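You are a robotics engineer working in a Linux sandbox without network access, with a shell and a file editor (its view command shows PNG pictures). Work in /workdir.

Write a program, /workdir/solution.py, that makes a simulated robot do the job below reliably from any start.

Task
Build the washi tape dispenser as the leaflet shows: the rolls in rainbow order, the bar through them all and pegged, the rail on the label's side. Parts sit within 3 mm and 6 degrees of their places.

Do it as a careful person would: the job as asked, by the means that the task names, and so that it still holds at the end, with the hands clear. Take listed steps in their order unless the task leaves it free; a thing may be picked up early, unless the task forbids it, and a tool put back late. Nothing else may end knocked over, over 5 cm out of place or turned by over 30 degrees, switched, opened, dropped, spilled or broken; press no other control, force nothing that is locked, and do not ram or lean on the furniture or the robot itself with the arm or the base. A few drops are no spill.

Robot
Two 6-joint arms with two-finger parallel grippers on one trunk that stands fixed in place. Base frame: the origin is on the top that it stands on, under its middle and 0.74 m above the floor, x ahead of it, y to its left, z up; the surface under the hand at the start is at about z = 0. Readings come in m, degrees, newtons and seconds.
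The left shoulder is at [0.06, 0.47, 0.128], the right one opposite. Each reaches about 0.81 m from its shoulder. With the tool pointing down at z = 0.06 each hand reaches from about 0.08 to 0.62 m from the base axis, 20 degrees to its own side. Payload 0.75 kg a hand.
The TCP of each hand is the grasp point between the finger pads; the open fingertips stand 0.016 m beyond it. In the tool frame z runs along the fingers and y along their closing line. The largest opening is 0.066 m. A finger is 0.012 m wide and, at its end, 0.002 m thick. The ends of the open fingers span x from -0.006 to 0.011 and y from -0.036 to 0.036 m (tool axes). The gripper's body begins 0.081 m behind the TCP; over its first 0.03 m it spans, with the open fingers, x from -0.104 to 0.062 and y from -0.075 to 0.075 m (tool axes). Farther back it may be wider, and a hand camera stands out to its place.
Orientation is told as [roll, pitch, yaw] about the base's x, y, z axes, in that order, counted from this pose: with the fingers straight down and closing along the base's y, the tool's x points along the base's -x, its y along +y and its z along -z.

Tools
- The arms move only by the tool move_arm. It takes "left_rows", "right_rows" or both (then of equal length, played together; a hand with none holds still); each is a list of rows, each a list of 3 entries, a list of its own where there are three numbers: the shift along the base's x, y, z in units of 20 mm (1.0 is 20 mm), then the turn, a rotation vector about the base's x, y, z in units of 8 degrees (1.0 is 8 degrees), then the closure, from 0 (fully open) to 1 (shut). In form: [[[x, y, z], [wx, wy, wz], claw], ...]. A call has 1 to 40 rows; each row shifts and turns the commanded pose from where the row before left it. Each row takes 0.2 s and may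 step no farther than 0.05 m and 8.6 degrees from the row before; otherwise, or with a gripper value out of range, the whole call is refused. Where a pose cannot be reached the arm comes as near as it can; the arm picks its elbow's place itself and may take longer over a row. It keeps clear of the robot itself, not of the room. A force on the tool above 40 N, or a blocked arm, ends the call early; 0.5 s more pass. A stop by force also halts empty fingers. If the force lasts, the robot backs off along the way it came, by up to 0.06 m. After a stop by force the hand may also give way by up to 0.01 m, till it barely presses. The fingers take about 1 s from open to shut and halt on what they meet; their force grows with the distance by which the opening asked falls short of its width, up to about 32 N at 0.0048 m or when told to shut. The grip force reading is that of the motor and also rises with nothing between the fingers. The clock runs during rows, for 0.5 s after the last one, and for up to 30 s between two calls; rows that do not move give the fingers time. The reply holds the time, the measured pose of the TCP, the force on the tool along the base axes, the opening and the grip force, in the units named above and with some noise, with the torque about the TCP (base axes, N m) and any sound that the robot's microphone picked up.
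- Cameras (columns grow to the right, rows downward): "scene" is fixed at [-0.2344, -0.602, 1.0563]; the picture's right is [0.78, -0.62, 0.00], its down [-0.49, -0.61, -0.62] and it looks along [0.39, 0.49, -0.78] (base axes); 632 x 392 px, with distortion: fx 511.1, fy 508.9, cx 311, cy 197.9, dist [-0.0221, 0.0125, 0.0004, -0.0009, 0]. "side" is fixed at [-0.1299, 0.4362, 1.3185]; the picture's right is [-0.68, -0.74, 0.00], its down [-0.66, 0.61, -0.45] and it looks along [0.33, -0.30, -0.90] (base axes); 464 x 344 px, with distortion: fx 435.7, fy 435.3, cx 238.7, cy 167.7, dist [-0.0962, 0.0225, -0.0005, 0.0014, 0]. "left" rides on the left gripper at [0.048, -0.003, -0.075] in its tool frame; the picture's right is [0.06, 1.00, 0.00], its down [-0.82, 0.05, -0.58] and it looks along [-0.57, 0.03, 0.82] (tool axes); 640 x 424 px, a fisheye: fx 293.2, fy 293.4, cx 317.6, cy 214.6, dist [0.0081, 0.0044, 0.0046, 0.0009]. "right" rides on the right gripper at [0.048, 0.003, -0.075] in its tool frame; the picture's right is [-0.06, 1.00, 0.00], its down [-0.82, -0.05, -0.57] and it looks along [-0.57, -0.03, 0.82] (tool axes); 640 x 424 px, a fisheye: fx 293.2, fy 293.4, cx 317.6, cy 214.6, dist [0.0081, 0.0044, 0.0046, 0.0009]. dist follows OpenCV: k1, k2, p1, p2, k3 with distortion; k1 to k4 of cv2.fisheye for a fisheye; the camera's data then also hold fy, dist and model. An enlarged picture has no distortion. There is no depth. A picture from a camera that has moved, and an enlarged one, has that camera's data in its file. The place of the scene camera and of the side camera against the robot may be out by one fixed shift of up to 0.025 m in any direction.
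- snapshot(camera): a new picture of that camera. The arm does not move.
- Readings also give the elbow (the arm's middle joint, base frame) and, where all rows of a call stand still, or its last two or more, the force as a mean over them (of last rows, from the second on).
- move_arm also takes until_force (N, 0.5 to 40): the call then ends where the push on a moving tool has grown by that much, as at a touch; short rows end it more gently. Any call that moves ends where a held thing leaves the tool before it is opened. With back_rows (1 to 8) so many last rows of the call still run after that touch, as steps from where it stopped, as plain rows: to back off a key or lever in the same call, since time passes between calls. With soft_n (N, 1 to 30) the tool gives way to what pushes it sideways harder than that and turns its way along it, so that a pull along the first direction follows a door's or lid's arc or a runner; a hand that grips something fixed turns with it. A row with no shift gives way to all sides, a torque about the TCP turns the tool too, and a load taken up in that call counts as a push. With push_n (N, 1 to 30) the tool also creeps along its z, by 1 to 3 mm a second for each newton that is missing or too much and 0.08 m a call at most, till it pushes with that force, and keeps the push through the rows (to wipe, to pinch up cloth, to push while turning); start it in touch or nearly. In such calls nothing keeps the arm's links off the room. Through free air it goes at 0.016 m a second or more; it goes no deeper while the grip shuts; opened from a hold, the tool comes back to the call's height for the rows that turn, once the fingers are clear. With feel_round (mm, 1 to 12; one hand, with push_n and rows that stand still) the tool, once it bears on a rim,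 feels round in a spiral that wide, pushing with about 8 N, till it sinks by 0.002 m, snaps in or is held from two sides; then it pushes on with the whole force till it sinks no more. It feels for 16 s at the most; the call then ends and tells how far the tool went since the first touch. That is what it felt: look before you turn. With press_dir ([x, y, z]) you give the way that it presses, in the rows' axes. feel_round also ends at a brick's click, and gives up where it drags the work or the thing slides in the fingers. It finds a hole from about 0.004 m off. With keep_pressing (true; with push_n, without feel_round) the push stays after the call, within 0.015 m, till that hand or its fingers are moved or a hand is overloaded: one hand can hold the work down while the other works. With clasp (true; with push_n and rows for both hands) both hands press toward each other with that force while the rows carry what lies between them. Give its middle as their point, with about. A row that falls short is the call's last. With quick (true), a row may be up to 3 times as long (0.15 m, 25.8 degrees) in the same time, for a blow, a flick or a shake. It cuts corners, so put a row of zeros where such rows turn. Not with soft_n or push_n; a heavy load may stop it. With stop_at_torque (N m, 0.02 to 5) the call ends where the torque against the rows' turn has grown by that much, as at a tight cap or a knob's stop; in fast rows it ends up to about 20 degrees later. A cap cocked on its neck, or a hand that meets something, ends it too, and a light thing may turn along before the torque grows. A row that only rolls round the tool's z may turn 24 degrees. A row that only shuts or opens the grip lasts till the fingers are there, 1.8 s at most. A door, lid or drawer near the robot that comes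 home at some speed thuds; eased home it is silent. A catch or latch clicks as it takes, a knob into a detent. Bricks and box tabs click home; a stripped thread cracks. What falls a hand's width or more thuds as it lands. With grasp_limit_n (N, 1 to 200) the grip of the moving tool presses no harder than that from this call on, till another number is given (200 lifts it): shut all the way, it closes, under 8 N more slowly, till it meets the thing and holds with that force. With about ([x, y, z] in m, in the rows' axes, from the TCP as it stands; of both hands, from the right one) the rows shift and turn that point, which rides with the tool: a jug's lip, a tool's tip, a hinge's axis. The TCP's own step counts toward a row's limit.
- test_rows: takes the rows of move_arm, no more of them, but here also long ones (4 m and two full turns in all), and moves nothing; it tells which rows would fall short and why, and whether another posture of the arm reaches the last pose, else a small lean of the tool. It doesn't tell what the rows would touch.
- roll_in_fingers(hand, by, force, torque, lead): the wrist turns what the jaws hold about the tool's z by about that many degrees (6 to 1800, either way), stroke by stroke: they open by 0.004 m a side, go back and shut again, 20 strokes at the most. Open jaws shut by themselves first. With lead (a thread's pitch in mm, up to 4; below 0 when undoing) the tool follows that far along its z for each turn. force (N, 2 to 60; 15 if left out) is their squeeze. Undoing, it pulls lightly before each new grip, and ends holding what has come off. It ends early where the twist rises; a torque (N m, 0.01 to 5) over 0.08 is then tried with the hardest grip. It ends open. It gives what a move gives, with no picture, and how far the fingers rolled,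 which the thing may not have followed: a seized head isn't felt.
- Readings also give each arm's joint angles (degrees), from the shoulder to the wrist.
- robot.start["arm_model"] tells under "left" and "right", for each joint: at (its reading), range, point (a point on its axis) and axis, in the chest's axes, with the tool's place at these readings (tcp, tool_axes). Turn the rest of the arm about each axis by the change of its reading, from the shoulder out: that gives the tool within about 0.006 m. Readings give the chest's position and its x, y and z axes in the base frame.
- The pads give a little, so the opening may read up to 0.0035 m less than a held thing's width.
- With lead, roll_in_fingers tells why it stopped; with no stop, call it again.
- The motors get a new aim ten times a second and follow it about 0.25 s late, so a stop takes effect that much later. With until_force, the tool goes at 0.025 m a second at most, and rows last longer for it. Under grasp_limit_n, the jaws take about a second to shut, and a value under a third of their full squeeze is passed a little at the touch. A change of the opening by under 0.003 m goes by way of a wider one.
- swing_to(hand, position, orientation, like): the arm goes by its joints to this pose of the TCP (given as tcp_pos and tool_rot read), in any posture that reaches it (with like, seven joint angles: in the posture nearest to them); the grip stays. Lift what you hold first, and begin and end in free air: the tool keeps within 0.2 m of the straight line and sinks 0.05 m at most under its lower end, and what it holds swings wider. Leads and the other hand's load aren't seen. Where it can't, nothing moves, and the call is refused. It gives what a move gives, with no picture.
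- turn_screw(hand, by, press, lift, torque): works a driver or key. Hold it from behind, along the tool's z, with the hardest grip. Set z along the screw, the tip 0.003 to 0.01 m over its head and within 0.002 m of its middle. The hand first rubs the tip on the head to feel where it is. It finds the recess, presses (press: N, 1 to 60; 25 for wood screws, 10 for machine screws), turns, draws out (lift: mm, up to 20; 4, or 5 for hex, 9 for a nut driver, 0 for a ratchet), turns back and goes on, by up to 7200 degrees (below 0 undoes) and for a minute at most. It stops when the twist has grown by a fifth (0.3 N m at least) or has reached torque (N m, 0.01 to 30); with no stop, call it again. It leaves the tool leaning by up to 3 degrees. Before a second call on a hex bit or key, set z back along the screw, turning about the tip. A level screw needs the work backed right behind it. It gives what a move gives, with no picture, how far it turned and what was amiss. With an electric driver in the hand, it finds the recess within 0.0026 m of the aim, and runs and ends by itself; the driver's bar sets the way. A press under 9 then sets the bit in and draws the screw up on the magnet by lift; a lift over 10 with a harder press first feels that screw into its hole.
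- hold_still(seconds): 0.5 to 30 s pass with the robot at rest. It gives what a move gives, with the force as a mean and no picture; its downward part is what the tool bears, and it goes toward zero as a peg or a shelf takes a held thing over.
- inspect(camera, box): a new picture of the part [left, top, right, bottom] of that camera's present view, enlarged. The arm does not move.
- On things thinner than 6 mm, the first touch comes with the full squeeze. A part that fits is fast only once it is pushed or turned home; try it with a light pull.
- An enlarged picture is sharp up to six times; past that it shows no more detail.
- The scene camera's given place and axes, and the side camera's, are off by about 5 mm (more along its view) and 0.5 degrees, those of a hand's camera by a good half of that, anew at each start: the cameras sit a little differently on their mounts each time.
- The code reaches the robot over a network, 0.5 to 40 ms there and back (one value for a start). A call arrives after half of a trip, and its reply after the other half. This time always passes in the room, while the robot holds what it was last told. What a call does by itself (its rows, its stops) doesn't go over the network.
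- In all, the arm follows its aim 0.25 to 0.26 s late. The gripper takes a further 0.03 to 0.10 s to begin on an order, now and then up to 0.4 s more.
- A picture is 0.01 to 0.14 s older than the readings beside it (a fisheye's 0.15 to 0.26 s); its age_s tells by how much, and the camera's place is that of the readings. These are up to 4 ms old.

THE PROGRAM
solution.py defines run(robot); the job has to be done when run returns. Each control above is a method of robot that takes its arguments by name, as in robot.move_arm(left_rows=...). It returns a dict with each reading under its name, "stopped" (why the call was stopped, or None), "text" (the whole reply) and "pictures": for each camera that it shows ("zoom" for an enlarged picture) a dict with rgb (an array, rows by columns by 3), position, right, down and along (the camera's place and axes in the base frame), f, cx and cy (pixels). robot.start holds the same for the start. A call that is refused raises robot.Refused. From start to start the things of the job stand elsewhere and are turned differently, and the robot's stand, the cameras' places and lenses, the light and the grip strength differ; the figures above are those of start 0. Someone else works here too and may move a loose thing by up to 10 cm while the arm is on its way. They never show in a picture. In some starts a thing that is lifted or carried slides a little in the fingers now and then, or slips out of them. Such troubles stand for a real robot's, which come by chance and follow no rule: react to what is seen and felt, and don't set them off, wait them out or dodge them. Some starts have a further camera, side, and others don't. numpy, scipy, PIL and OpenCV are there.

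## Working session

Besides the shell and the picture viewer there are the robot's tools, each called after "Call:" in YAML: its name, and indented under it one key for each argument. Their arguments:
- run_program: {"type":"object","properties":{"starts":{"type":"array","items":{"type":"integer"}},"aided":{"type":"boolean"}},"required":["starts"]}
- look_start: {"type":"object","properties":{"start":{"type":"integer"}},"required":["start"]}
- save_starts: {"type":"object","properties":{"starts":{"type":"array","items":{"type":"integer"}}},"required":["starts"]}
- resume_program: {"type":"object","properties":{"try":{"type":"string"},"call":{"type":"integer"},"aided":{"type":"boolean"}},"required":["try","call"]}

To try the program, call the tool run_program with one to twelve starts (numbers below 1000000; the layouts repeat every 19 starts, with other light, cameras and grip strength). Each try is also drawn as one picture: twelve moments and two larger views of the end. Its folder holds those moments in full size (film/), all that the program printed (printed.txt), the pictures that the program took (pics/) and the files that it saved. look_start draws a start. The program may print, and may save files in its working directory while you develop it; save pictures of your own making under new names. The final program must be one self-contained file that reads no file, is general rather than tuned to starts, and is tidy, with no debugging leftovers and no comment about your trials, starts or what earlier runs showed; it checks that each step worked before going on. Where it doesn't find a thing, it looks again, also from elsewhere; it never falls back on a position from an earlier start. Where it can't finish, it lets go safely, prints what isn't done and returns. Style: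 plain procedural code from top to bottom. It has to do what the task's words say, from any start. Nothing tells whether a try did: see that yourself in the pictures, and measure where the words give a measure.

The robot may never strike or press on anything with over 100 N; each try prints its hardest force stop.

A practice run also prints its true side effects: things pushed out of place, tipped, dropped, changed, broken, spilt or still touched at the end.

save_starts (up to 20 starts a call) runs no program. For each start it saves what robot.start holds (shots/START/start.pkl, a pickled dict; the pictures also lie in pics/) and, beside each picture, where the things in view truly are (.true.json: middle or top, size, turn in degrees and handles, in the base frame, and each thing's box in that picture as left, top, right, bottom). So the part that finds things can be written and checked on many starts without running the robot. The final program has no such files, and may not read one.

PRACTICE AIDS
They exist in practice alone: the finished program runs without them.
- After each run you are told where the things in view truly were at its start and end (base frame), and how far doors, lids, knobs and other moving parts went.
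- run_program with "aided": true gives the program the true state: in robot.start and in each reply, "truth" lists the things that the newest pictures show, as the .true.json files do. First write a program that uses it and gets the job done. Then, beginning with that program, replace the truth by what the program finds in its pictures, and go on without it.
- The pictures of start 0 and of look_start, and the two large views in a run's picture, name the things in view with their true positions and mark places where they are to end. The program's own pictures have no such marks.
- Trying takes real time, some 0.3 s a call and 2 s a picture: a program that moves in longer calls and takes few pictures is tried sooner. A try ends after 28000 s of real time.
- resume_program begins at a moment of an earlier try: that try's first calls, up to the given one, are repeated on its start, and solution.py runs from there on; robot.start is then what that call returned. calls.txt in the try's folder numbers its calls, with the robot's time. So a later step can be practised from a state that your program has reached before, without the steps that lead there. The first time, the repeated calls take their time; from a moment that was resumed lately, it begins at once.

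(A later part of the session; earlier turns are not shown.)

```bash
cd /workdir && cat src/j_skill.py
```

```text
# ---------------------------------------------------------------- taking, handing over and fitting parts

GROPES = [(0, 0), (0, 0), (0, -1), (0, 1), (1, 0), (-1, 0), (0, -2), (0, 0)]


def sight(job, arm, thing, neighbours=False):
    """Corrects the pose of a thing before the fingers by a new view; says whether it showed."""
    views = views_of(job, [arm], apply(world(arm.tool), 40 * Z), 90 if neighbours else 70)
    shown = any(map(is_good, tracks(job, views, thing)))
    for each in found_things(job) if shown and neighbours else []:
        if each is not thing and clearance([(each.shape, world(each))], [(thing.shape, world(thing))], 45) < 45:
            tracks(job, views, each)
    return shown


def in_fingers(job, arm, thing, grip):
    """Enters a thing as held; the fingers have pressed it square to their closing line."""
    off = step_of(inverse(world(arm.tool) @ PADS) @ world(thing) @ grip.T @ PADS) * [1, 0, 1, 0, 1, 0]
    pads = world(arm.tool) @ PADS
    put_frame(job, thing, arm.tool, pads @ nudge(off) @ inverse(grip.T @ PADS))
    loosen(job, thing, grip_doubt(arm, thing, (1.5, 0.4, 1.5), (2.5, 3, 1.5)))
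    arm.held, arm.grip = thing, grip


def holds(arm):
    return abs(arm.width + 1 - arm.grip.width) < min(4.5, 0.6 * arm.grip.width)


def take_hold(job, arm, thing, grip):
    """Closes a hand on a thing that lies somewhere or that the other hand offers."""
    def goal(back=0.0):
        return world(thing) @ grip.T @ shift(z=-back)

    points = apply(inverse(grip.T @ PADS), thing.shape.points)
    near, offered = 14 - points[np.abs(points[:, 0]) < 15, 2].min(), other_arm(job, arm).held
    arm.claw = 0.0
    travel(job, arm, joints_to(arm, goal(STANDOFF)))
    for back in (near, 1.5):
        if not sight(job, arm, thing, neighbours=back == near and not offered):
            if offered:
                thing.known = check_hold(job, other_arm(job, arm), arm)
                raise Setback(f'the {arm.side} hand does not see the {thing.name} as it was offered')
            lose(job, thing)
        if not offered and clearance(fingers_at(goal(), opening_for(grip)), obstacles(job, thing)) < -1.8:
            raise Setback(f'there is no room for that grip on the {thing.name}')
        arm.way_out, arm.claw = goal(STANDOFF), 1 - opening_for(grip) / OPENING
        if back < near:
            settle(job, arm, goal(near), goal(near)[:3, 3], 3, 2.5)
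        slide(job, arm, goal(back))
    settle(job, arm, goal(), apply(goal(), PADS[:3, 3]), 0.8 if grip.width < 14 else 1.2, 1.5)
    set_fingers(job, arm, 0)
    arm.grip = grip
    if not holds(arm):
        thing.known, thing.astray = False, thing.is_part
        raise Setback(f'the {arm.side} hand missed the {thing.name}')
    in_fingers(job, arm, thing, grip)


def back_out(job, arm):
    goal, arm.way_out = arm.way_out, None
    if goal is not None:
        slide(job, arm, goal)


def let_go(job, arm):
    """Opens a hand just enough and draws it back."""
    arm.held, arm.way_out = None, world(arm.tool) @ shift(z=-STANDOFF)
    set_fingers(job, arm, opening_for(arm.grip))
    back_out(job, arm)


def check_hold(job, arm, viewer):
    """Sees by the viewer's camera how a part lies in a hand, for it may have slid or swung; the hand's own camera
    tells a swing only of a long part. Says whether it showed."""
    part, views = arm.held, views_of(job, [viewer], apply(world(viewer.tool), 40 * Z), 70)
    if not holds(arm):
        raise Setback(f'the {part.name} is not in the {arm.side} hand')
    before, fits = saved_belief(job), tracks(job, views, part)
    most, best = sum(fit.support * is_good(fit) for fit in fits), saved_belief(job)
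    for swing in range(-84, 85, 14) if fits and most < 0.72 and (part.shape.radius > 35 or viewer is not arm) else []:
        restore_belief(job, before)
        part.T = PADS @ turn(Y, swing) @ inverse(PADS) @ part.T
        for fit in tracks(job, views, part):
            if is_good(fit) and fit.support > max(most, 0.78) and fit.length > part.shape.radius:
                most, best = fit.support, saved_belief(job)
    restore_belief(job, best)
    return most > 0.68


def pick_up(job, step):
    """Lifts a part from where it lies; one that is already threaded is only taken hold of."""
    part, threaded = step.part, is_threaded(step)
    level_spin(job, part)
    if threaded:
        arm, grip = first_grip(job, part, np.zeros((1, 1, 1)), along_base(step, -step.way * short_of(step)))
    else:
        arm, grip = first_grip(job, part, grip_values(job, step), Z * LIFT)
    go_home(job, other_arm(job, arm))
    part.tried.append(world(part) @ grip.T)
    take_hold(job, arm, part, grip)
    part.tried.clear()
    arm.way_out = None if threaded else shift(z=LIFT) @ world(arm.tool)
    back_out(job, arm)


def present_grip(arm):
    return Record(T=inverse(arm.held.T), width=arm.grip.width, cost=0)


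def put_down(job, arm):
    part, T = arm.held, resting_place(job, arm)
    go_home(job, other_arm(job, arm))
    travel(job, arm, joints_to(arm, shift(z=LIFT) @ T @ inverse(part.T)))
    slide(job, arm, T @ inverse(part.T), free=False)
    miss_thing(job, part)
    let_go(job, arm)


def hand_over(job, step, giver):
    """Passes a part to the other hand; if that would lead nowhere, lays it down to be taken anew."""
    taker = other_arm(job, giver)
    offer = (job, step.part, giver, present_grip(giver), grip_values(job, step)[:2])
    plan = next_handover(*offer) or next_handover(*offer, room=1)
    if plan is None:
        put_down(job, giver)
        return
    go_home(job, taker)
    travel(job, giver, plan[1])
    check_hold(job, giver, giver)
    take_hold(job, taker, step.part, plan[0])
    let_go(job, giver)


def seat_of(step):
    """A part's seat in the room. Where it goes into loose parts, the seat follows their marks."""
    T = world(step.base) @ step.part.seat
    marks = [apply(world(thing), point) for thing, point in step.marks]
    if marks:
        T = pose(rotation(np.cross(T[:3, 0], unit(marks[-1] - marks[0]))) @ T[:3, :3], np.mean(marks, 0))
    return T


def along_base(step, vector):
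    return world(step.base)[:3, :3] @ vector


def tipped(degrees):
    """A cheek's pose when it is tipped onto one lower corner, and that drawn in from the end of its slot."""
    corner = shift(0, -30 * np.sign(degrees), -29)
    return shift(y=degrees / 3) @ corner @ turn(X, degrees) @ inverse(corner)


def tool_for(step, out, aside=0 * X):
    """The tool pose that has the held part so many mm short of its seat, with its leading end set aside.
    A part that goes in level is carried a little high; far through its first opening, it is swung about that."""
    depth, pivot = step.gates[0] - out, mouth_of(step, step.gates[0])
    place = along_base(step, step.way * out + 1.3 * Z * (1 - step.way[2]))
    T = shift(*place) @ seat_of(step) @ tipped(step.cant * (depth < 5)) @ inverse(step.part.T)
    if depth < 40:
        return shift(*along_base(step, aside)) @ T
    return pose(rotation(along_base(step, np.cross(aside, step.way)) / depth), pivot) @ shift(*-pivot) @ T


def is_in_place(step, leeway=2.6):
    off = off_seat(step)
    along = abs(step.part.seat[:3, :3] @ off[:3] @ step.way)
    mm, degrees = np.linalg.norm(off[:3]), np.linalg.norm(off[3:]) / DEG
    return along < leeway and mm < 2.8 and degrees < 5.5 and short_of(step) < 3.2


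def mouth_of(step, out):
    """Where the part's leading end is when the part is so far short of its seat."""
    return seat_of(step)[:3, 3] + along_base(step, step.way * (out - step.nose))


def nearest_same(step):
    """Of the turns that leave a part alike, the one that brings its axes nearest to its seat's."""
    T = inverse(seat_of(step)) @ world(step.part)
    return max(step.part.same, key=lambda same: np.trace(T @ same))


def off_seat(step):
    """The step from a part's seat to where it is; a round part's spin doesn't count."""
    off = step_of(inverse(seat_of(step)) @ world(step.part) @ nearest_same(step))
    return off * (1, 1, 1, 1, 1, not step.part.is_round)


def short_of(step):
    """How far a part has still to go along its way in, at the corner that lags most."""
    off = off_seat(step)
    return ((off[:3] + np.cross(off[3:], step.part.shape.points)) @ step.part.seat[:3, :3].T @ step.way).max()


def is_threaded(step):
    """Whether the bar is so far in that it would lie there by itself, or another part is strung on it."""
    off = step.part.seat[:3, :3] @ off_seat(step)[:3]
    if step.part.shape is BAR:
        return np.linalg.norm(off[1:]) < 12 and abs(off[0]) < step.gates[0] - step.nose
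    return step.strung and step.bar.seated and np.linalg.norm(off) < 40


def gauge_depth(job, step):
    """Sees from both ends how far the bar is in; its long edges alone would fit at any depth."""
    bar, views = step.part, []
    for s in BOTH:
        points = apply(seat_of(step), block(np.arange(75, 130, 10) * s, (-6, 6), [8]))
        views += go_and_see(job, points, [along_base(step, (0.2 * s, 0.5 * t, 1)) for t in BOTH], 160, 90)
    follow_base(job, views, step.base)
    before, most, best = saved_belief(job), 10, None
    for x in range(-72, 73, 6):
        put_frame(job, bar, step.base, seat_of(step) @ shift(x))
        loosen(job, bar, spread(np.array([2.5, 1, 1]), np.array([1, 1.5, 0.7])))
        evidence = sum(fit.evidence for fit in tracks(job, views, bar))
        if evidence > most:
            most, best = evidence, saved_belief(job)
        restore_belief(job, before)
    if best is None:
        lose(job, bar)
    restore_belief(job, best)
    bar.known = True


def watch(job, step, arms):
    """Corrects the poses of a part and of what it goes into by new views.
    For each arm, says whether it saw the part as believed: True, False, or None if it can't tell."""
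    views = views_of(job, arms, mouth_of(step, step.gates[0] + 12), 80 + 15 * len(step.marks[1:]))
    follow_base(job, views, step.base)
    if arms[0].held:
        loosen(job, step.part, grip_doubt(arms[0], step.part, 0, (0, 2, 0)))
    return [next((bool(is_good(fit)) for fit in tracks(job, [view], step.part)), None) for view in views]


def post_watcher(job, step, arms):
    """Brings the idle hand to a new place from which its camera sees the part go in, and adds it to the arms."""
    tools = [tool_for(step, out) for out in np.linspace(0, step.start, 5)] + [tool_for(step, 0) @ shift(z=-STANDOFF)]
    points = apply(tool_for(step, step.gates[0] + 5) @ step.part.T, step.part.shape.points)
    points = points[np.linalg.norm(points - mouth_of(step, step.gates[0]), axis=1) < step.focus]
    marks = [apply(world(thing), at) + circle(5, 4, 12) for thing, at in step.marks]
    points = np.vstack([points[::len(points) // 24 + 1], *marks])
    busy = [body for T in tools for body in body_of(arms[0], joints_to(arms[0], T))[:4]]
    screens = [body for out in (5, -9) for body in hand_at(tool_for(step, step.gates[-1] + out), arms[0].width)]
    sides = [along_base(step, side) for side in step.sides]
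    point = viewpoint(job, free_arms(job), points, sides, 150, step.eyes[-2:], busy, screens)
    if point is not None:
        travel(job, point.arm, point.q)
        step.eyes.append(world(point.arm.camera)[:3, 3])
        arms[1:] = [point.arm]


def keep_in_sight(job, step, arms, choosy=True):
    """Watches the held part. Looks from elsewhere if no hand sees it or, when choosy, if the idle hand doesn't."""
    seen = watch(job, step, arms)
    if not any(seen) or choosy and not seen[-1]:
        post_watcher(job, step, arms)
        firm, seen = check_hold(job, arms[0], arms[0]), watch(job, step, arms)
        if not (firm and seen[0] or seen[-1]):
            step.part.known = False
            raise Setback(f'the {step.part.name} does not show in the hand')


def line_up(job, step, arms, gate, aside):
    """Holds the part still and in line before an opening, at each of its hovers in turn."""
    for hover in step.hovers:
        for first in (True, False):
            keep_in_sight(job, step, arms, choosy=first and hover == step.hovers[0])
            mouth = mouth_of(step, max(gate + hover, step.gates[0]))
            if not settle(job, arms[0], tool_for(step, gate + hover, aside), mouth, step.mm, step.degrees):
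                break


def across(step, a, b):
    """A vector across the way in, in the base's axes."""
    return np.roll((0, a, b), np.argmax(np.abs(step.way)))


def choose_cant(job, step, arm):
    """Tips a part to the side on which the arm has more room."""
    rooms = {}
    for cant in (step.cant, -step.cant):
        step.cant = cant
        q = joints_to(arm, tool_for(step, step.gates[0]))
        rooms[cant] = min(room_for(body_of(arm, q)[:4], obstacles(job, step.part)), joint_room(q))
    step.cant = max(rooms, key=rooms.get)


def hook_in(job, step, arm, aside):
    """Feels for the slot with the low corner of a tipped part, draws that to the slot's end and rights the part."""
    end = -np.sign(step.cant) * Y
    feel = [(2.5 + t / 6, 1.8 * np.sin(t) * X) for t in np.linspace(0, 4 * np.pi, 17)]
    path = [(-2, 0), (1, 0), *feel, (4.8, 2.5 * end), (4.8, 5 * end), (4.8, 5 * end), (5.5, 2.2 * end), (8, 2 * end)]
    tools = [tool_for(step, step.gates[0] - depth, aside + over) for depth, over in path]
    follow(job, (arm, [joints_to(arm, T) for T in tools]), free=False)


def swayed(step, out, aside, shares):
    """As tool_for, with the part shifted two ways and twisted by these shares of its sway."""
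    a, b, twist = np.multiply(step.sway, shares)
    return tool_for(step, out, aside + across(step, a, b)) @ step.part.T @ turn(Z, twist) @ inverse(step.part.T)


def wiggle(job, step, arm, out, aside):
    """Keeps pushing and circles about the line, so that a part that hangs on a rim slips in.
    The circles are set against the way in which the push has bent the arm aside."""
    bent = (world(step.part) - tool_for(step, out, aside) @ step.part.T)[:3, 3] @ world(step.base)[:3, :3]
    aside = aside - np.clip(0.8 * bent, -3, 3) * across(step, 1, 1)
    tools = [swayed(step, out, aside, np.sin(t) * np.array([np.cos(12 * t), np.sin(12 * t), np.sin(7 * t)]))
             for t in np.linspace(0, np.pi, 37)]
    follow(job, (arm, [joints_to(arm, T) for T in tools]), free=False)


def tap(job, step, arm, out, aside):
    """Lifts a part a little and sets it down in ever other places till it drops in: for an opening that would
    lean along if the part were dragged over it."""
    last = np.zeros(3)
    for k in range(1, 19):
        height = off_seat(step)[2]
        if height < max(out, 1.3):
            return
        new = np.sin(k * np.array([4.1, 2.3, 1.4])) * min(1, 0.35 + k / 12)
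        path = ((4, last), (4, new), (4, new), (0, new), (-6, new))
        tools, last = [swayed(step, height + lift, aside, shares) for lift, shares in path], new
        follow(job, (arm, [joints_to(arm, T) for T in tools]), free=False)


def gives_way(job, step, arms, gate, out, aside):
    """Pushes the part on through an opening, to so far short of its seat; says whether it went along."""
    slide(job, arms[0], tool_for(step, out, aside), 4, free=False)
    for again in (False, True):
        if step.feel and (again or short_of(step) > out + 5):
            step.feel(job, step, arms[0], out, aside)
        seen = watch(job, step, arms)
        if (any(seen) or False not in seen) and short_of(step) < min(out + 5.3, gate - 2.6):
            return True
    return False


def has_room(job, step, arm):
    """Whether the hand, as it holds the part now, has room to take it all the way."""
    T, others = tool_for(step, max(step.end, 0)), obstacles(job, step.part)
    return clearance([(PALM, T)], others) > 4 and clearance(fingers_at(T, arm.width), others) > -1.5


def pass_gate(job, step, arms, gate):
    """Guides the part's leading end through an opening, and home after the last one. Where it meets the rim,
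    tries again, a little aside and watched from elsewhere."""
    arm = arms[0]
    pushes = [out for out in [gate - step.probe] if out > step.end] + [step.end] * (gate == step.gates[-1])
    for attempt, grope in enumerate(GROPES):
        if attempt and not has_room(job, step, arm):
            raise Setback(f'the {step.part.name} has shifted too far in the fingers')
        aside = step.grope * across(step, *grope)
        slide(job, arm, tool_for(step, gate + step.hovers[0], aside), 6, free=not attempt)
        if attempt in (1, 7) and not is_threaded(step):
            post_watcher(job, step, arms)
        line_up(job, step, arms, gate, aside)
        if step.cant:
            hook_in(job, step, arm, aside)
        if all(gives_way(job, step, arms, gate, out, aside) for out in pushes):
            return
        if is_threaded(step) and short_of(step) < gate - 12:
            return
    raise Setback(f'the {step.part.name} does not go in')


def set_out(job, step, arms):
    """Carries a part to where its way in begins."""
    arm = arms[0]
    choose_cant(job, step, arm)
    above = joints_to(arm, np.array([shift(z=z) @ tool_for(step, step.start) for z in (25, 12, 0)]))
    travel(job, arm, above[np.argmin(np.minimum(posture_costs(above) + (0, 5, 10), (99, 98, 97)))])
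    post_watcher(job, step, arms)
    keep_in_sight(job, step, arms, choosy=False)
    slide(job, arm, tool_for(step, step.start))
    arm.way_out = tool_for(step, step.start)
    settle(job, arm, arm.way_out, mouth_of(step, step.start), step.mm + 1, step.degrees + 1)
    if step.squeeze:
        set_fingers(job, arm, 0, step.squeeze)


def leave(job, step, arm, T):
    """Lets go of a part on the base, where it is to come to rest at the pose T."""
    put_frame(job, step.part, step.base, T)
    loosen(job, step.part, spread(1.5, np.degrees(1.2 / step.part.shape.radius)))
    step.part.known = step.checked = False
    let_go(job, arm)


def fit_in(job, step, arm):
    """Carries a part to its place, guides it in and lets go. A threaded part is never drawn back."""
    arms = [arm]
    go_home(job, other_arm(job, arm))
    try:
        (post_watcher if is_threaded(step) else set_out)(job, step, arms)
        for gate in step.gates:
            if short_of(step) > gate - 6:
                pass_gate(job, step, arms, gate)
        if is_threaded(step):
            settle(job, arm, tool_for(step, 0), world(arm.tool)[:3, 3], (0.7, 0.7, 2), 2)
    except Setback:
        if is_threaded(step):
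            leave(job, step, arm, world(step.part))
        raise
    leave(job, step, arm, shift(*along_base(step, step.way * short_of(step) * is_threaded(step))) @ seat_of(step))
    step.part.known = any(watch(job, step, arms)) and is_in_place(step)


def carry_on(job, step, arm):
    """Takes a held part one move nearer to its place: in, to the other hand or back onto the table."""
    part = step.part
    if is_threaded(step):
        turn_over(job, part, nearest_same(step))
        return fit_in(job, step, arm)
    if not check_hold(job, arm, arm) and not part.known:
        return put_down(job, arm)
    options = cheapest(placing_costs(job, step, [present_grip(arm)])[:, arm.number], 1)
    if not options:
        return hand_over(job, step, arm)
    step.way = step.ways[options[0][0]]
    turn_over(job, part, inverse(part.same[options[0][1]]))
    return fit_in(job, step, arm)


def size_up(job, step):
    """Finds a step's part if need be and sees how it lies."""
    if not step.part.found:
        search(job, step.part)
    if step.part.shape is BAR and is_threaded(step):
        gauge_depth(job, step)
    get_to_know(job, step.part)
    turn_over(job, step.part, nearest_same(step))


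def mount(job, step):
    """Does one step of the leaflet, from whatever state its part is in."""
    part = step.part
    for attempt in range(0 if part.seated else 8):
        get_to_know(job, step.base)
        if len(free_arms(job)) == 2:
            size_up(job, step)
            if is_in_place(step, 2.6 if step.way[2] else 1.1 + 0.25 * attempt):
                put_frame(job, part, step.base, seat_of(step))
                loosen(job, part, part.play)
                part.seated = True
                break
            pick_up(job, step)
        carry_on(job, step, next(arm for arm in job.arms if arm.held))
    if not part.seated:
        raise Setback(f'no hand gets the {part.name} in')


def recover(job):
    """After a setback: sees what the hands still hold and takes them out of the way."""
    for arm in job.arms:
        if arm.held and not holds(arm):
            miss_thing(job, arm.held)
            arm.held = None
        if arm.claw == 1:
            set_fingers(job, arm, 0 if arm.held else max(arm.width + 8, opening_for(arm.grip)))
        back_out(job, arm)
    for arm in sorted(job.arms, key=lambda arm: bool(arm.held)):
        go_home(job, arm)
        reset_aim(job, arm)
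```

```bash
cd /workdir && cat src/k_job.py src/i_look.py
```

```text
# ---------------------------------------------------------------- the job

def steps_of(job):
    """The leaflet's steps. A part comes along one of its ways; start, gates and end are mm short of its seat:
    where it sets out, where its nose meets an opening and where it is let go. What lies within focus mm of the
    opening is watched from one of the sides. The part is lined up within mm and degrees at its hovers before
    an opening, and pushed in by probe mm at first.
    It feels for an opening tipped by cant degrees, by grope mm aside and by feel, within sway (mm, mm, degrees).
    It may be held with a squeeze (N) so light that it gives way in the fingers rather than lever the bar up.
    In its seat it has play (mm and degrees, about its own axes)."""
    flanks, ends = [0.7 * Z + s * Y for s in BOTH], (('first', -1), ('second', 1))
    usual = dict(base=job.things['base'], bar=job.things['bar'], ways=[Z], way=Z, sides=flanks, hovers=[5], probe=9,
                 focus=45, cant=0, feel=wiggle, squeeze=None, strung=False, checked=False)

    def step(name, seat, play, mm, degrees, marks=(), **fields):
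        job.things[name].seat, job.things[name].play = seat, spread(*map(np.array, play))
        return Record(part=job.things[name], mm=np.array(mm), degrees=np.array(degrees), eyes=[],
                      marks=[(job.things[thing], point) for thing, point in marks], **usual | fields)

    cheeks = [step(end + ' cheek', shift(CHEEK_X * s, 0, 36.6), play=((0.7, 0.5, 0.25), (0.5, 1.2, 0.6)),
                   mm=(0.35, 0.6, 1.5), degrees=(1.5, 1.5, 0.7), nose=29, start=45, gates=[15], end=-3,
                   grope=0.6, sway=(3, 3, 1.2), cant=6, strung=True) for end, s in ends]
    rolls = [step(colour + ' roll', shift(POCKET_PITCH * (k - 2.5), 0, 33) @ turn(Y, 90), play=((0.35, 1.3, 0.6), 1.5),
                  mm=(0.5, 0.5, 3), degrees=1.2, nose=21, start=60, gates=[17], end=0,
                  grope=0.8, sway=(3, 2, 0), strung=True, sides=[side + s * X for side in flanks for s in BOTH])
             for k, colour in enumerate(RAINBOW)]
    bar = step('bar', shift(z=37), play=((1.5, 0.6, 0.3), (0.7, 0.2, 0.4)),
               mm=0.6, degrees=0.45, nose=91, start=180, gates=[161, 100, 29], end=0,
               grope=2.5, sway=(3, 3, 0), ways=[X, -X], way=X, sides=[0.2 * Z + s * Y for s in BOTH])
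    pegs = [step(end + ' peg', shift(HOLE_X * s, 0, 40.9), play=((3, 0.8, 0.4), 1.5),
                 mm=(0.5, 0.5, 1), degrees=3, nose=14, start=45, gates=[14], end=6, squeeze=1, focus=14,
                 grope=1.2, feel=None, hovers=[5, 0.5], probe=5, sides=[*flanks, 0.7 * Z + s * X],
                 marks=[('bar', (HOLE_X * s, 0, 3.9))]) for end, s in ends]
    rail = step('rail', shift(0, -22.6, 62.7), play=((0.8, 0.6, 0.3), (2, 0.2, 0.4)),
                mm=(0.4, 0.4, 1.5), degrees=(1, 1, 0.3), nose=10, start=35, gates=[11], end=-3,
                grope=0.6, feel=tap, sway=(2.4, 2.2, 0.8), sides=[1.5 * Z + s * X for s in BOTH],
                marks=[(end + ' cheek', (0, -22.6, 26.1)) for end, _ in ends])
    return [*cheeks, *rolls, bar, *pegs, rail]


def suits(job, steps, T):
    """Whether every step could be done at ease with the base at the pose T."""
    stages, base = [], job.things['base']
    for step in steps:
        stages.append((step, saved_belief(job)))
        put_frame(job, step.part, base, seat_of(step))
        step.part.found = True
    easy = True
    for step, stage in stages[::-1]:
        restore_belief(job, stage)
        base.T = T
        easy = easy and placing_costs(job, step, step.part.grips).min() < 5
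    restore_belief(job, stages[0][1])
    return easy


def base_shift(job, steps):
    """The least slide of the base to where it suits: the arm, the grip and the poses on the way, or None."""
    base = job.things['base']
    others = obstacles(job, base)
    room = min(12, clearance([(BASE, base.T)], others) - 1)
    slides = np.array(list(itertools.product(range(-120, 121, 20), range(-120, 121, 20), range(-78, 79, 13))))
    for x, y, yaw in slides[np.argsort(np.linalg.norm(slides / (45, 45, 28), axis=1))[1:700]]:
        poses = [shift(k * x, k * y) @ base.T @ turn(Z, k * yaw) for k in np.linspace(0, 1, 6)]
        if all(clearance([(BASE, T)], others) > room for T in poses) and all(suits(job, steps, T) for T in poses[-2:]):
            for a, n in cheapest(hold_costs(job, base, base.grips, poses, Z).max(1), 1):
                return job.arms[a], base.grips[n], poses
    return None


def make_room(job, steps):
    """Slides the base a little if it stands where the hands could not do every step."""
    base = job.things['base']
    for _ in range(3):
        get_to_know(job, base)
        plan = None if suits(job, steps, base.T) else base_shift(job, steps)
        if plan is None:
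            return
        arm, grip, poses = plan
        go_home(job, other_arm(job, arm))
        take_hold(job, arm, base, grip)
        tools, arm.held = [T @ inverse(poses[0]) @ world(arm.tool) for T in poses[1:]], None
        put_frame(job, base, None, poses[-1])
        loosen(job, base, level_doubt(base, (7, 7, 0.1), (0.1, 0.1, 6)))
        follow(job, (arm, [joints_to(arm, T) for T in tools]), free=False)
        follow(job, (arm, [arm.q]), free=False)
        let_go(job, arm)
        base.found = sight(job, arm, base)


def rides_high(job, step, views):
    """Whether a part is seen above its seat once the belief leaves its height and pitch free."""
    before, step.part.seated = saved_belief(job), False
    loosen(job, step.part, spread(1 + 4 * Z, 3 * Y))
    for view, thing in itertools.product(views, [step.base, *(thing for thing, _ in step.marks), step.part]):
        tracks(job, [view], thing)
    high = short_of(step) > 2.5
    if not high:
        restore_belief(job, before)
    return high


def look_over(job, steps):
    """Unless that has been done, sees from both sides whether the parts of these steps are in their seats."""
    if all(step.checked for step in steps):
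        return
    base, views = job.things['base'], []
    get_to_know(job, base)
    for s in BOTH:
        points = apply(world(base), block((-85, 0, 85), (-25, 0, 25), [75]))
        views += go_and_see(job, points, [Z + 0.7 * s * world(base)[:3, 1]], 200, 120, views)
    follow_base(job, views, base)
    for step in steps:
        fits = tracks(job, views, step.part)
        step.checked = not (step.marks and rides_high(job, step, views) or fits and not is_sure(step.part, fits))
        if not step.checked:
            step.part.seated = step.part.known = False


def centre_bar(job, pegs):
    """Slides the bar back to the middle by one of its pegs if it has crept to one side."""
    for step in pegs:
        mount(job, step)
    for step in (3 * pegs)[:3]:
        crept = np.mean([(each.part.T - each.part.seat)[0, 3] for each in pegs])
        if abs(crept) < 1.5:
            break
        arm, grip = first_grip(job, step.part, np.zeros((1, 1, 1)), Z * 3.5)
        go_home(job, other_arm(job, arm))
        step.part.seated = False
        take_hold(job, arm, step.part, grip)
        raised = shift(z=3.5) @ world(arm.tool)
        goal = shift(*along_base(step, -X * (crept + 0.6 * np.sign(crept)))) @ raised
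        try:
            slide(job, arm, raised, free=False)
            settle(job, arm, goal, goal[:3, 3], (0.5, 1, 1.5), 2)
        finally:
            step.bar.T = step.bar.seat
            leave(job, step, arm, seat_of(step))
        mount(job, step)
        look_over(job, pegs)


def clear_hands(job):
    for arm in job.arms:
        if arm.held:
            put_down(job, arm)
    recover(job)


def persist(job, work, *details):
    """Tries a piece of work several times over; says whether it got done."""
    for attempt in range(9):
        try:
            if attempt:
                recover(job)
            if attempt < 8:
                work(job, *details)
                return True
        except (Setback, job.robot.Refused) as setback:
            print(setback)
    return False


def run(robot):
    job = make_job(robot)
    steps = steps_of(job)
    works = [(get_bearings,), (make_room, steps)]
    for stage in (steps[:8], steps[:10], steps[:11], steps):
        works += 3 * [*((mount, step) for step in stage), (look_over, stage), (centre_bar, stage[9:11])]
    for work in works:
        if not persist(job, *work):
            break
    persist(job, clear_hands)
    undone = [step.part.name for step in steps if not step.part.seated]
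    print('Not in place: ' + ', '.join(undone) if undone else 'The dispenser is built.')


# ---------------------------------------------------------------- looking round

SURVEY = ((140, 300, 520), (140, 290, 370), (140, 200, 230), (140, 130, 90),
          (410, 200, 110), (410, 220, 240), (410, 290, 370), (410, 300, 520))


def free_arms(job):
    return [arm for arm in job.arms if not arm.held]


def go_home(job, arm):
    if not arm.held:
        arm.claw = 0.0
    if np.abs(arm.q - home_joints(arm)).max() > 5 * DEG:
        travel(job, arm, home_joints(arm))


def views_of(job, arms, spot, reach):
    """Once the arms are at rest, their views of what lies within reach of a spot."""
    take_reading(job, job.robot.hold_still(seconds=0.5))
    views = []
    for arm in arms:
        x, y, z = apply(inverse(world(arm.camera)), spot)
        views.append(take_view(job, arm, np.clip(reach / abs(z), 0.2, 0.9), np.clip((x / z, y / z), -0.6, 0.6)))
    return views


def go_and_see(job, points, sides, distance, reach, earlier=()):
    """Takes a free hand's camera to where it sees the points anew. Returns that view in a list, or no view."""
    point = viewpoint(job, free_arms(job), points, sides, distance, [view.eye for view in earlier])
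    if point is None:
        return []
    travel(job, point.arm, point.q)
    return views_of(job, [point.arm], points.mean(0), reach)


def survey(job):
    """Views of the whole table from both hands."""
    views = []
    for y, x, to in SURVEY:
        tools = [tool_looking(arm, (x, s * y, 335), (to, s * y, 0), X) for arm, s in zip(job.arms, (1, -1))]
        follow(job, *((arm, joint_line(arm, arm.q, joints_to(arm, T))) for arm, T in zip(job.arms, tools)))
        views += [take_view(job, arm, 0.9) for arm in job.arms]
    follow(job, *((arm, joint_line(arm, arm.q, home_joints(arm))) for arm in job.arms))
    return views


def tracks(job, views, thing):
    """The fits of a thing in those of some views that can tell."""
    fits = []
    for view in views:
        recall(job, view)
        fits.append(track(job, view, thing))
    return [fit for fit in fits if fit]


def miss_thing(job, thing):
    """Enters a thing as missing; a part may then lie in any way, also on other things."""
    attach(job, thing, None)
    thing.found, thing.seated, thing.astray = False, False, thing.is_part


def review(job, views):
    """Follows the loose things through some views and looks for those that are not where they were."""
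    for thing in sorted(found_things(job), key=lambda thing: -thing.shape.radius):
        fits = tracks(job, views, thing) if thing.parent is None else []
        if fits and not any(map(is_good, fits)):
            miss_thing(job, thing)
    for thing in 2 * list(job.things.values()):
        if not thing.found:
            find(job, views, thing)
    take_reading(job, job.reading)


def search(job, thing):
    """Looks for a missing thing where it was last, then at its holder, then all over the table."""
    for spot in [world(each)[:3, 3] for each in (thing, job.things.get(thing.home)) if each]:
        if spot.any() and not thing.found:
            views = []
            for side in (Y, -Y):
                views += go_and_see(job, circle(60, 25, 8, spot), [Z + 0.3 * side], 280, 220, views)
            review(job, views)
    if not thing.found and len(free_arms(job)) == 2:
        for arm in job.arms:
            go_home(job, arm)
        review(job, survey(job))
    if not thing.found:
        raise Setback(f'the {thing.name} is not to be seen')


def lose(job, thing):
    miss_thing(job, thing)
    raise Setback(f'the {thing.name} is not where it was')


def follow_base(job, views, base):
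    """Follows the base and the parts on it through some views; it is lost if they mostly don't fit."""
    fits = tracks(job, views, base)
    if not any(map(is_good, fits)):
        loosen(job, base, level_doubt(base, (2, 2, 0), (0, 0, 1)))
    fits += [fit for thing in found_things(job) if thing.parent is base for fit in tracks(job, views, thing)]
    if sum(fit.length * (is_good(fit) - 0.35) for fit in fits) <= 0:
        lose(job, base)


def find_label(job, base):
    """Turns the base's axes so that its brass label faces -y."""
    lead, views = 0, []
    for attempt, s in enumerate(3 * BOTH):
        label = block(range(-30, 31, 5), [41 * s], (11, 13, 15))
        side = s * world(base)[:3, 1] + 0.8 * Z
        for view in go_and_see(job, apply(world(base), label), [side], 190, 110, views):
            views.append(view)
            follow_base(job, [view], base)
            points = apply(relative(job, base, view.arm.camera)[0], label)
            if s * unit(relative(job, view.arm.camera, base)[0][:3, 3] - label.mean(0))[1] > 0.4:
                lead += s * (sample(likeness(job, view, 'brass'), project(view, points)[None]).mean() - 0.2)
        if attempt and abs(lead) > 0.08:
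            turn_over(job, base, turn(Z, 180 * (lead > 0)))
            return
    raise Setback('the label is not to be seen')


def level_spin(job, thing):
    """Gives a round thing that lies on its side a level y axis, so that its grips close level."""
    T = world(thing)
    if thing.is_round and abs(T[2, 2]) < 0.98:
        turn_over(job, thing, turn(Z, np.arctan2(T[2, 1], T[2, 0]) / DEG))


def examine(job, part):
    """Looks at a part from near and from several sides, till it is sure how the part lies.
    If it doesn't lie as believed, it is sought anew in these views."""
    def is_plain(good):
        return len(good) > 1 and is_sure(part, good) and choose_twin(job, views, part)

    level_spin(job, part)
    T, views, good = world(part), [], []
    face = T[:3, :3] @ (0.8 * unit(part.face) if part.parent else part.face)
    for s in 2 * BOTH:
        new = go_and_see(job, apply(T, part.shape.points[::5]), [Z + s * face], 170, part.shape.radius + 50, views)
        good += filter(is_good, tracks(job, new, part))
        views += new
        if is_plain(good):
            return
        if len(views) > 1 and not good:
            break
    miss_thing(job, part)
    if not (find(job, views, part) and is_plain([*filter(is_good, tracks(job, views, part))])):
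        lose(job, part)


def get_to_know(job, thing):
    """Finds a thing if need be and sees from near how it lies."""
    if not thing.found:
        search(job, thing)
    if not thing.known:
        (examine if thing.is_part else find_label)(job, thing)
    thing.known = True


def get_bearings(job):
    for arm in job.arms:
        reset_aim(job, arm)
    views = survey(job)
    for arm in job.arms:
        arm.table = table_tone([view for view in views if view.arm is arm])
        seat_camera(job, take_view(job, arm, 0.45, (0, -0.2)))
    find_leaflet(job, views)
    review(job, views)
    find_leaflet(job, views)
    for thing in found_things(job):
        thing.known = thing.shape is ROLL and abs(world(thing)[2, 2]) < 0.1
```

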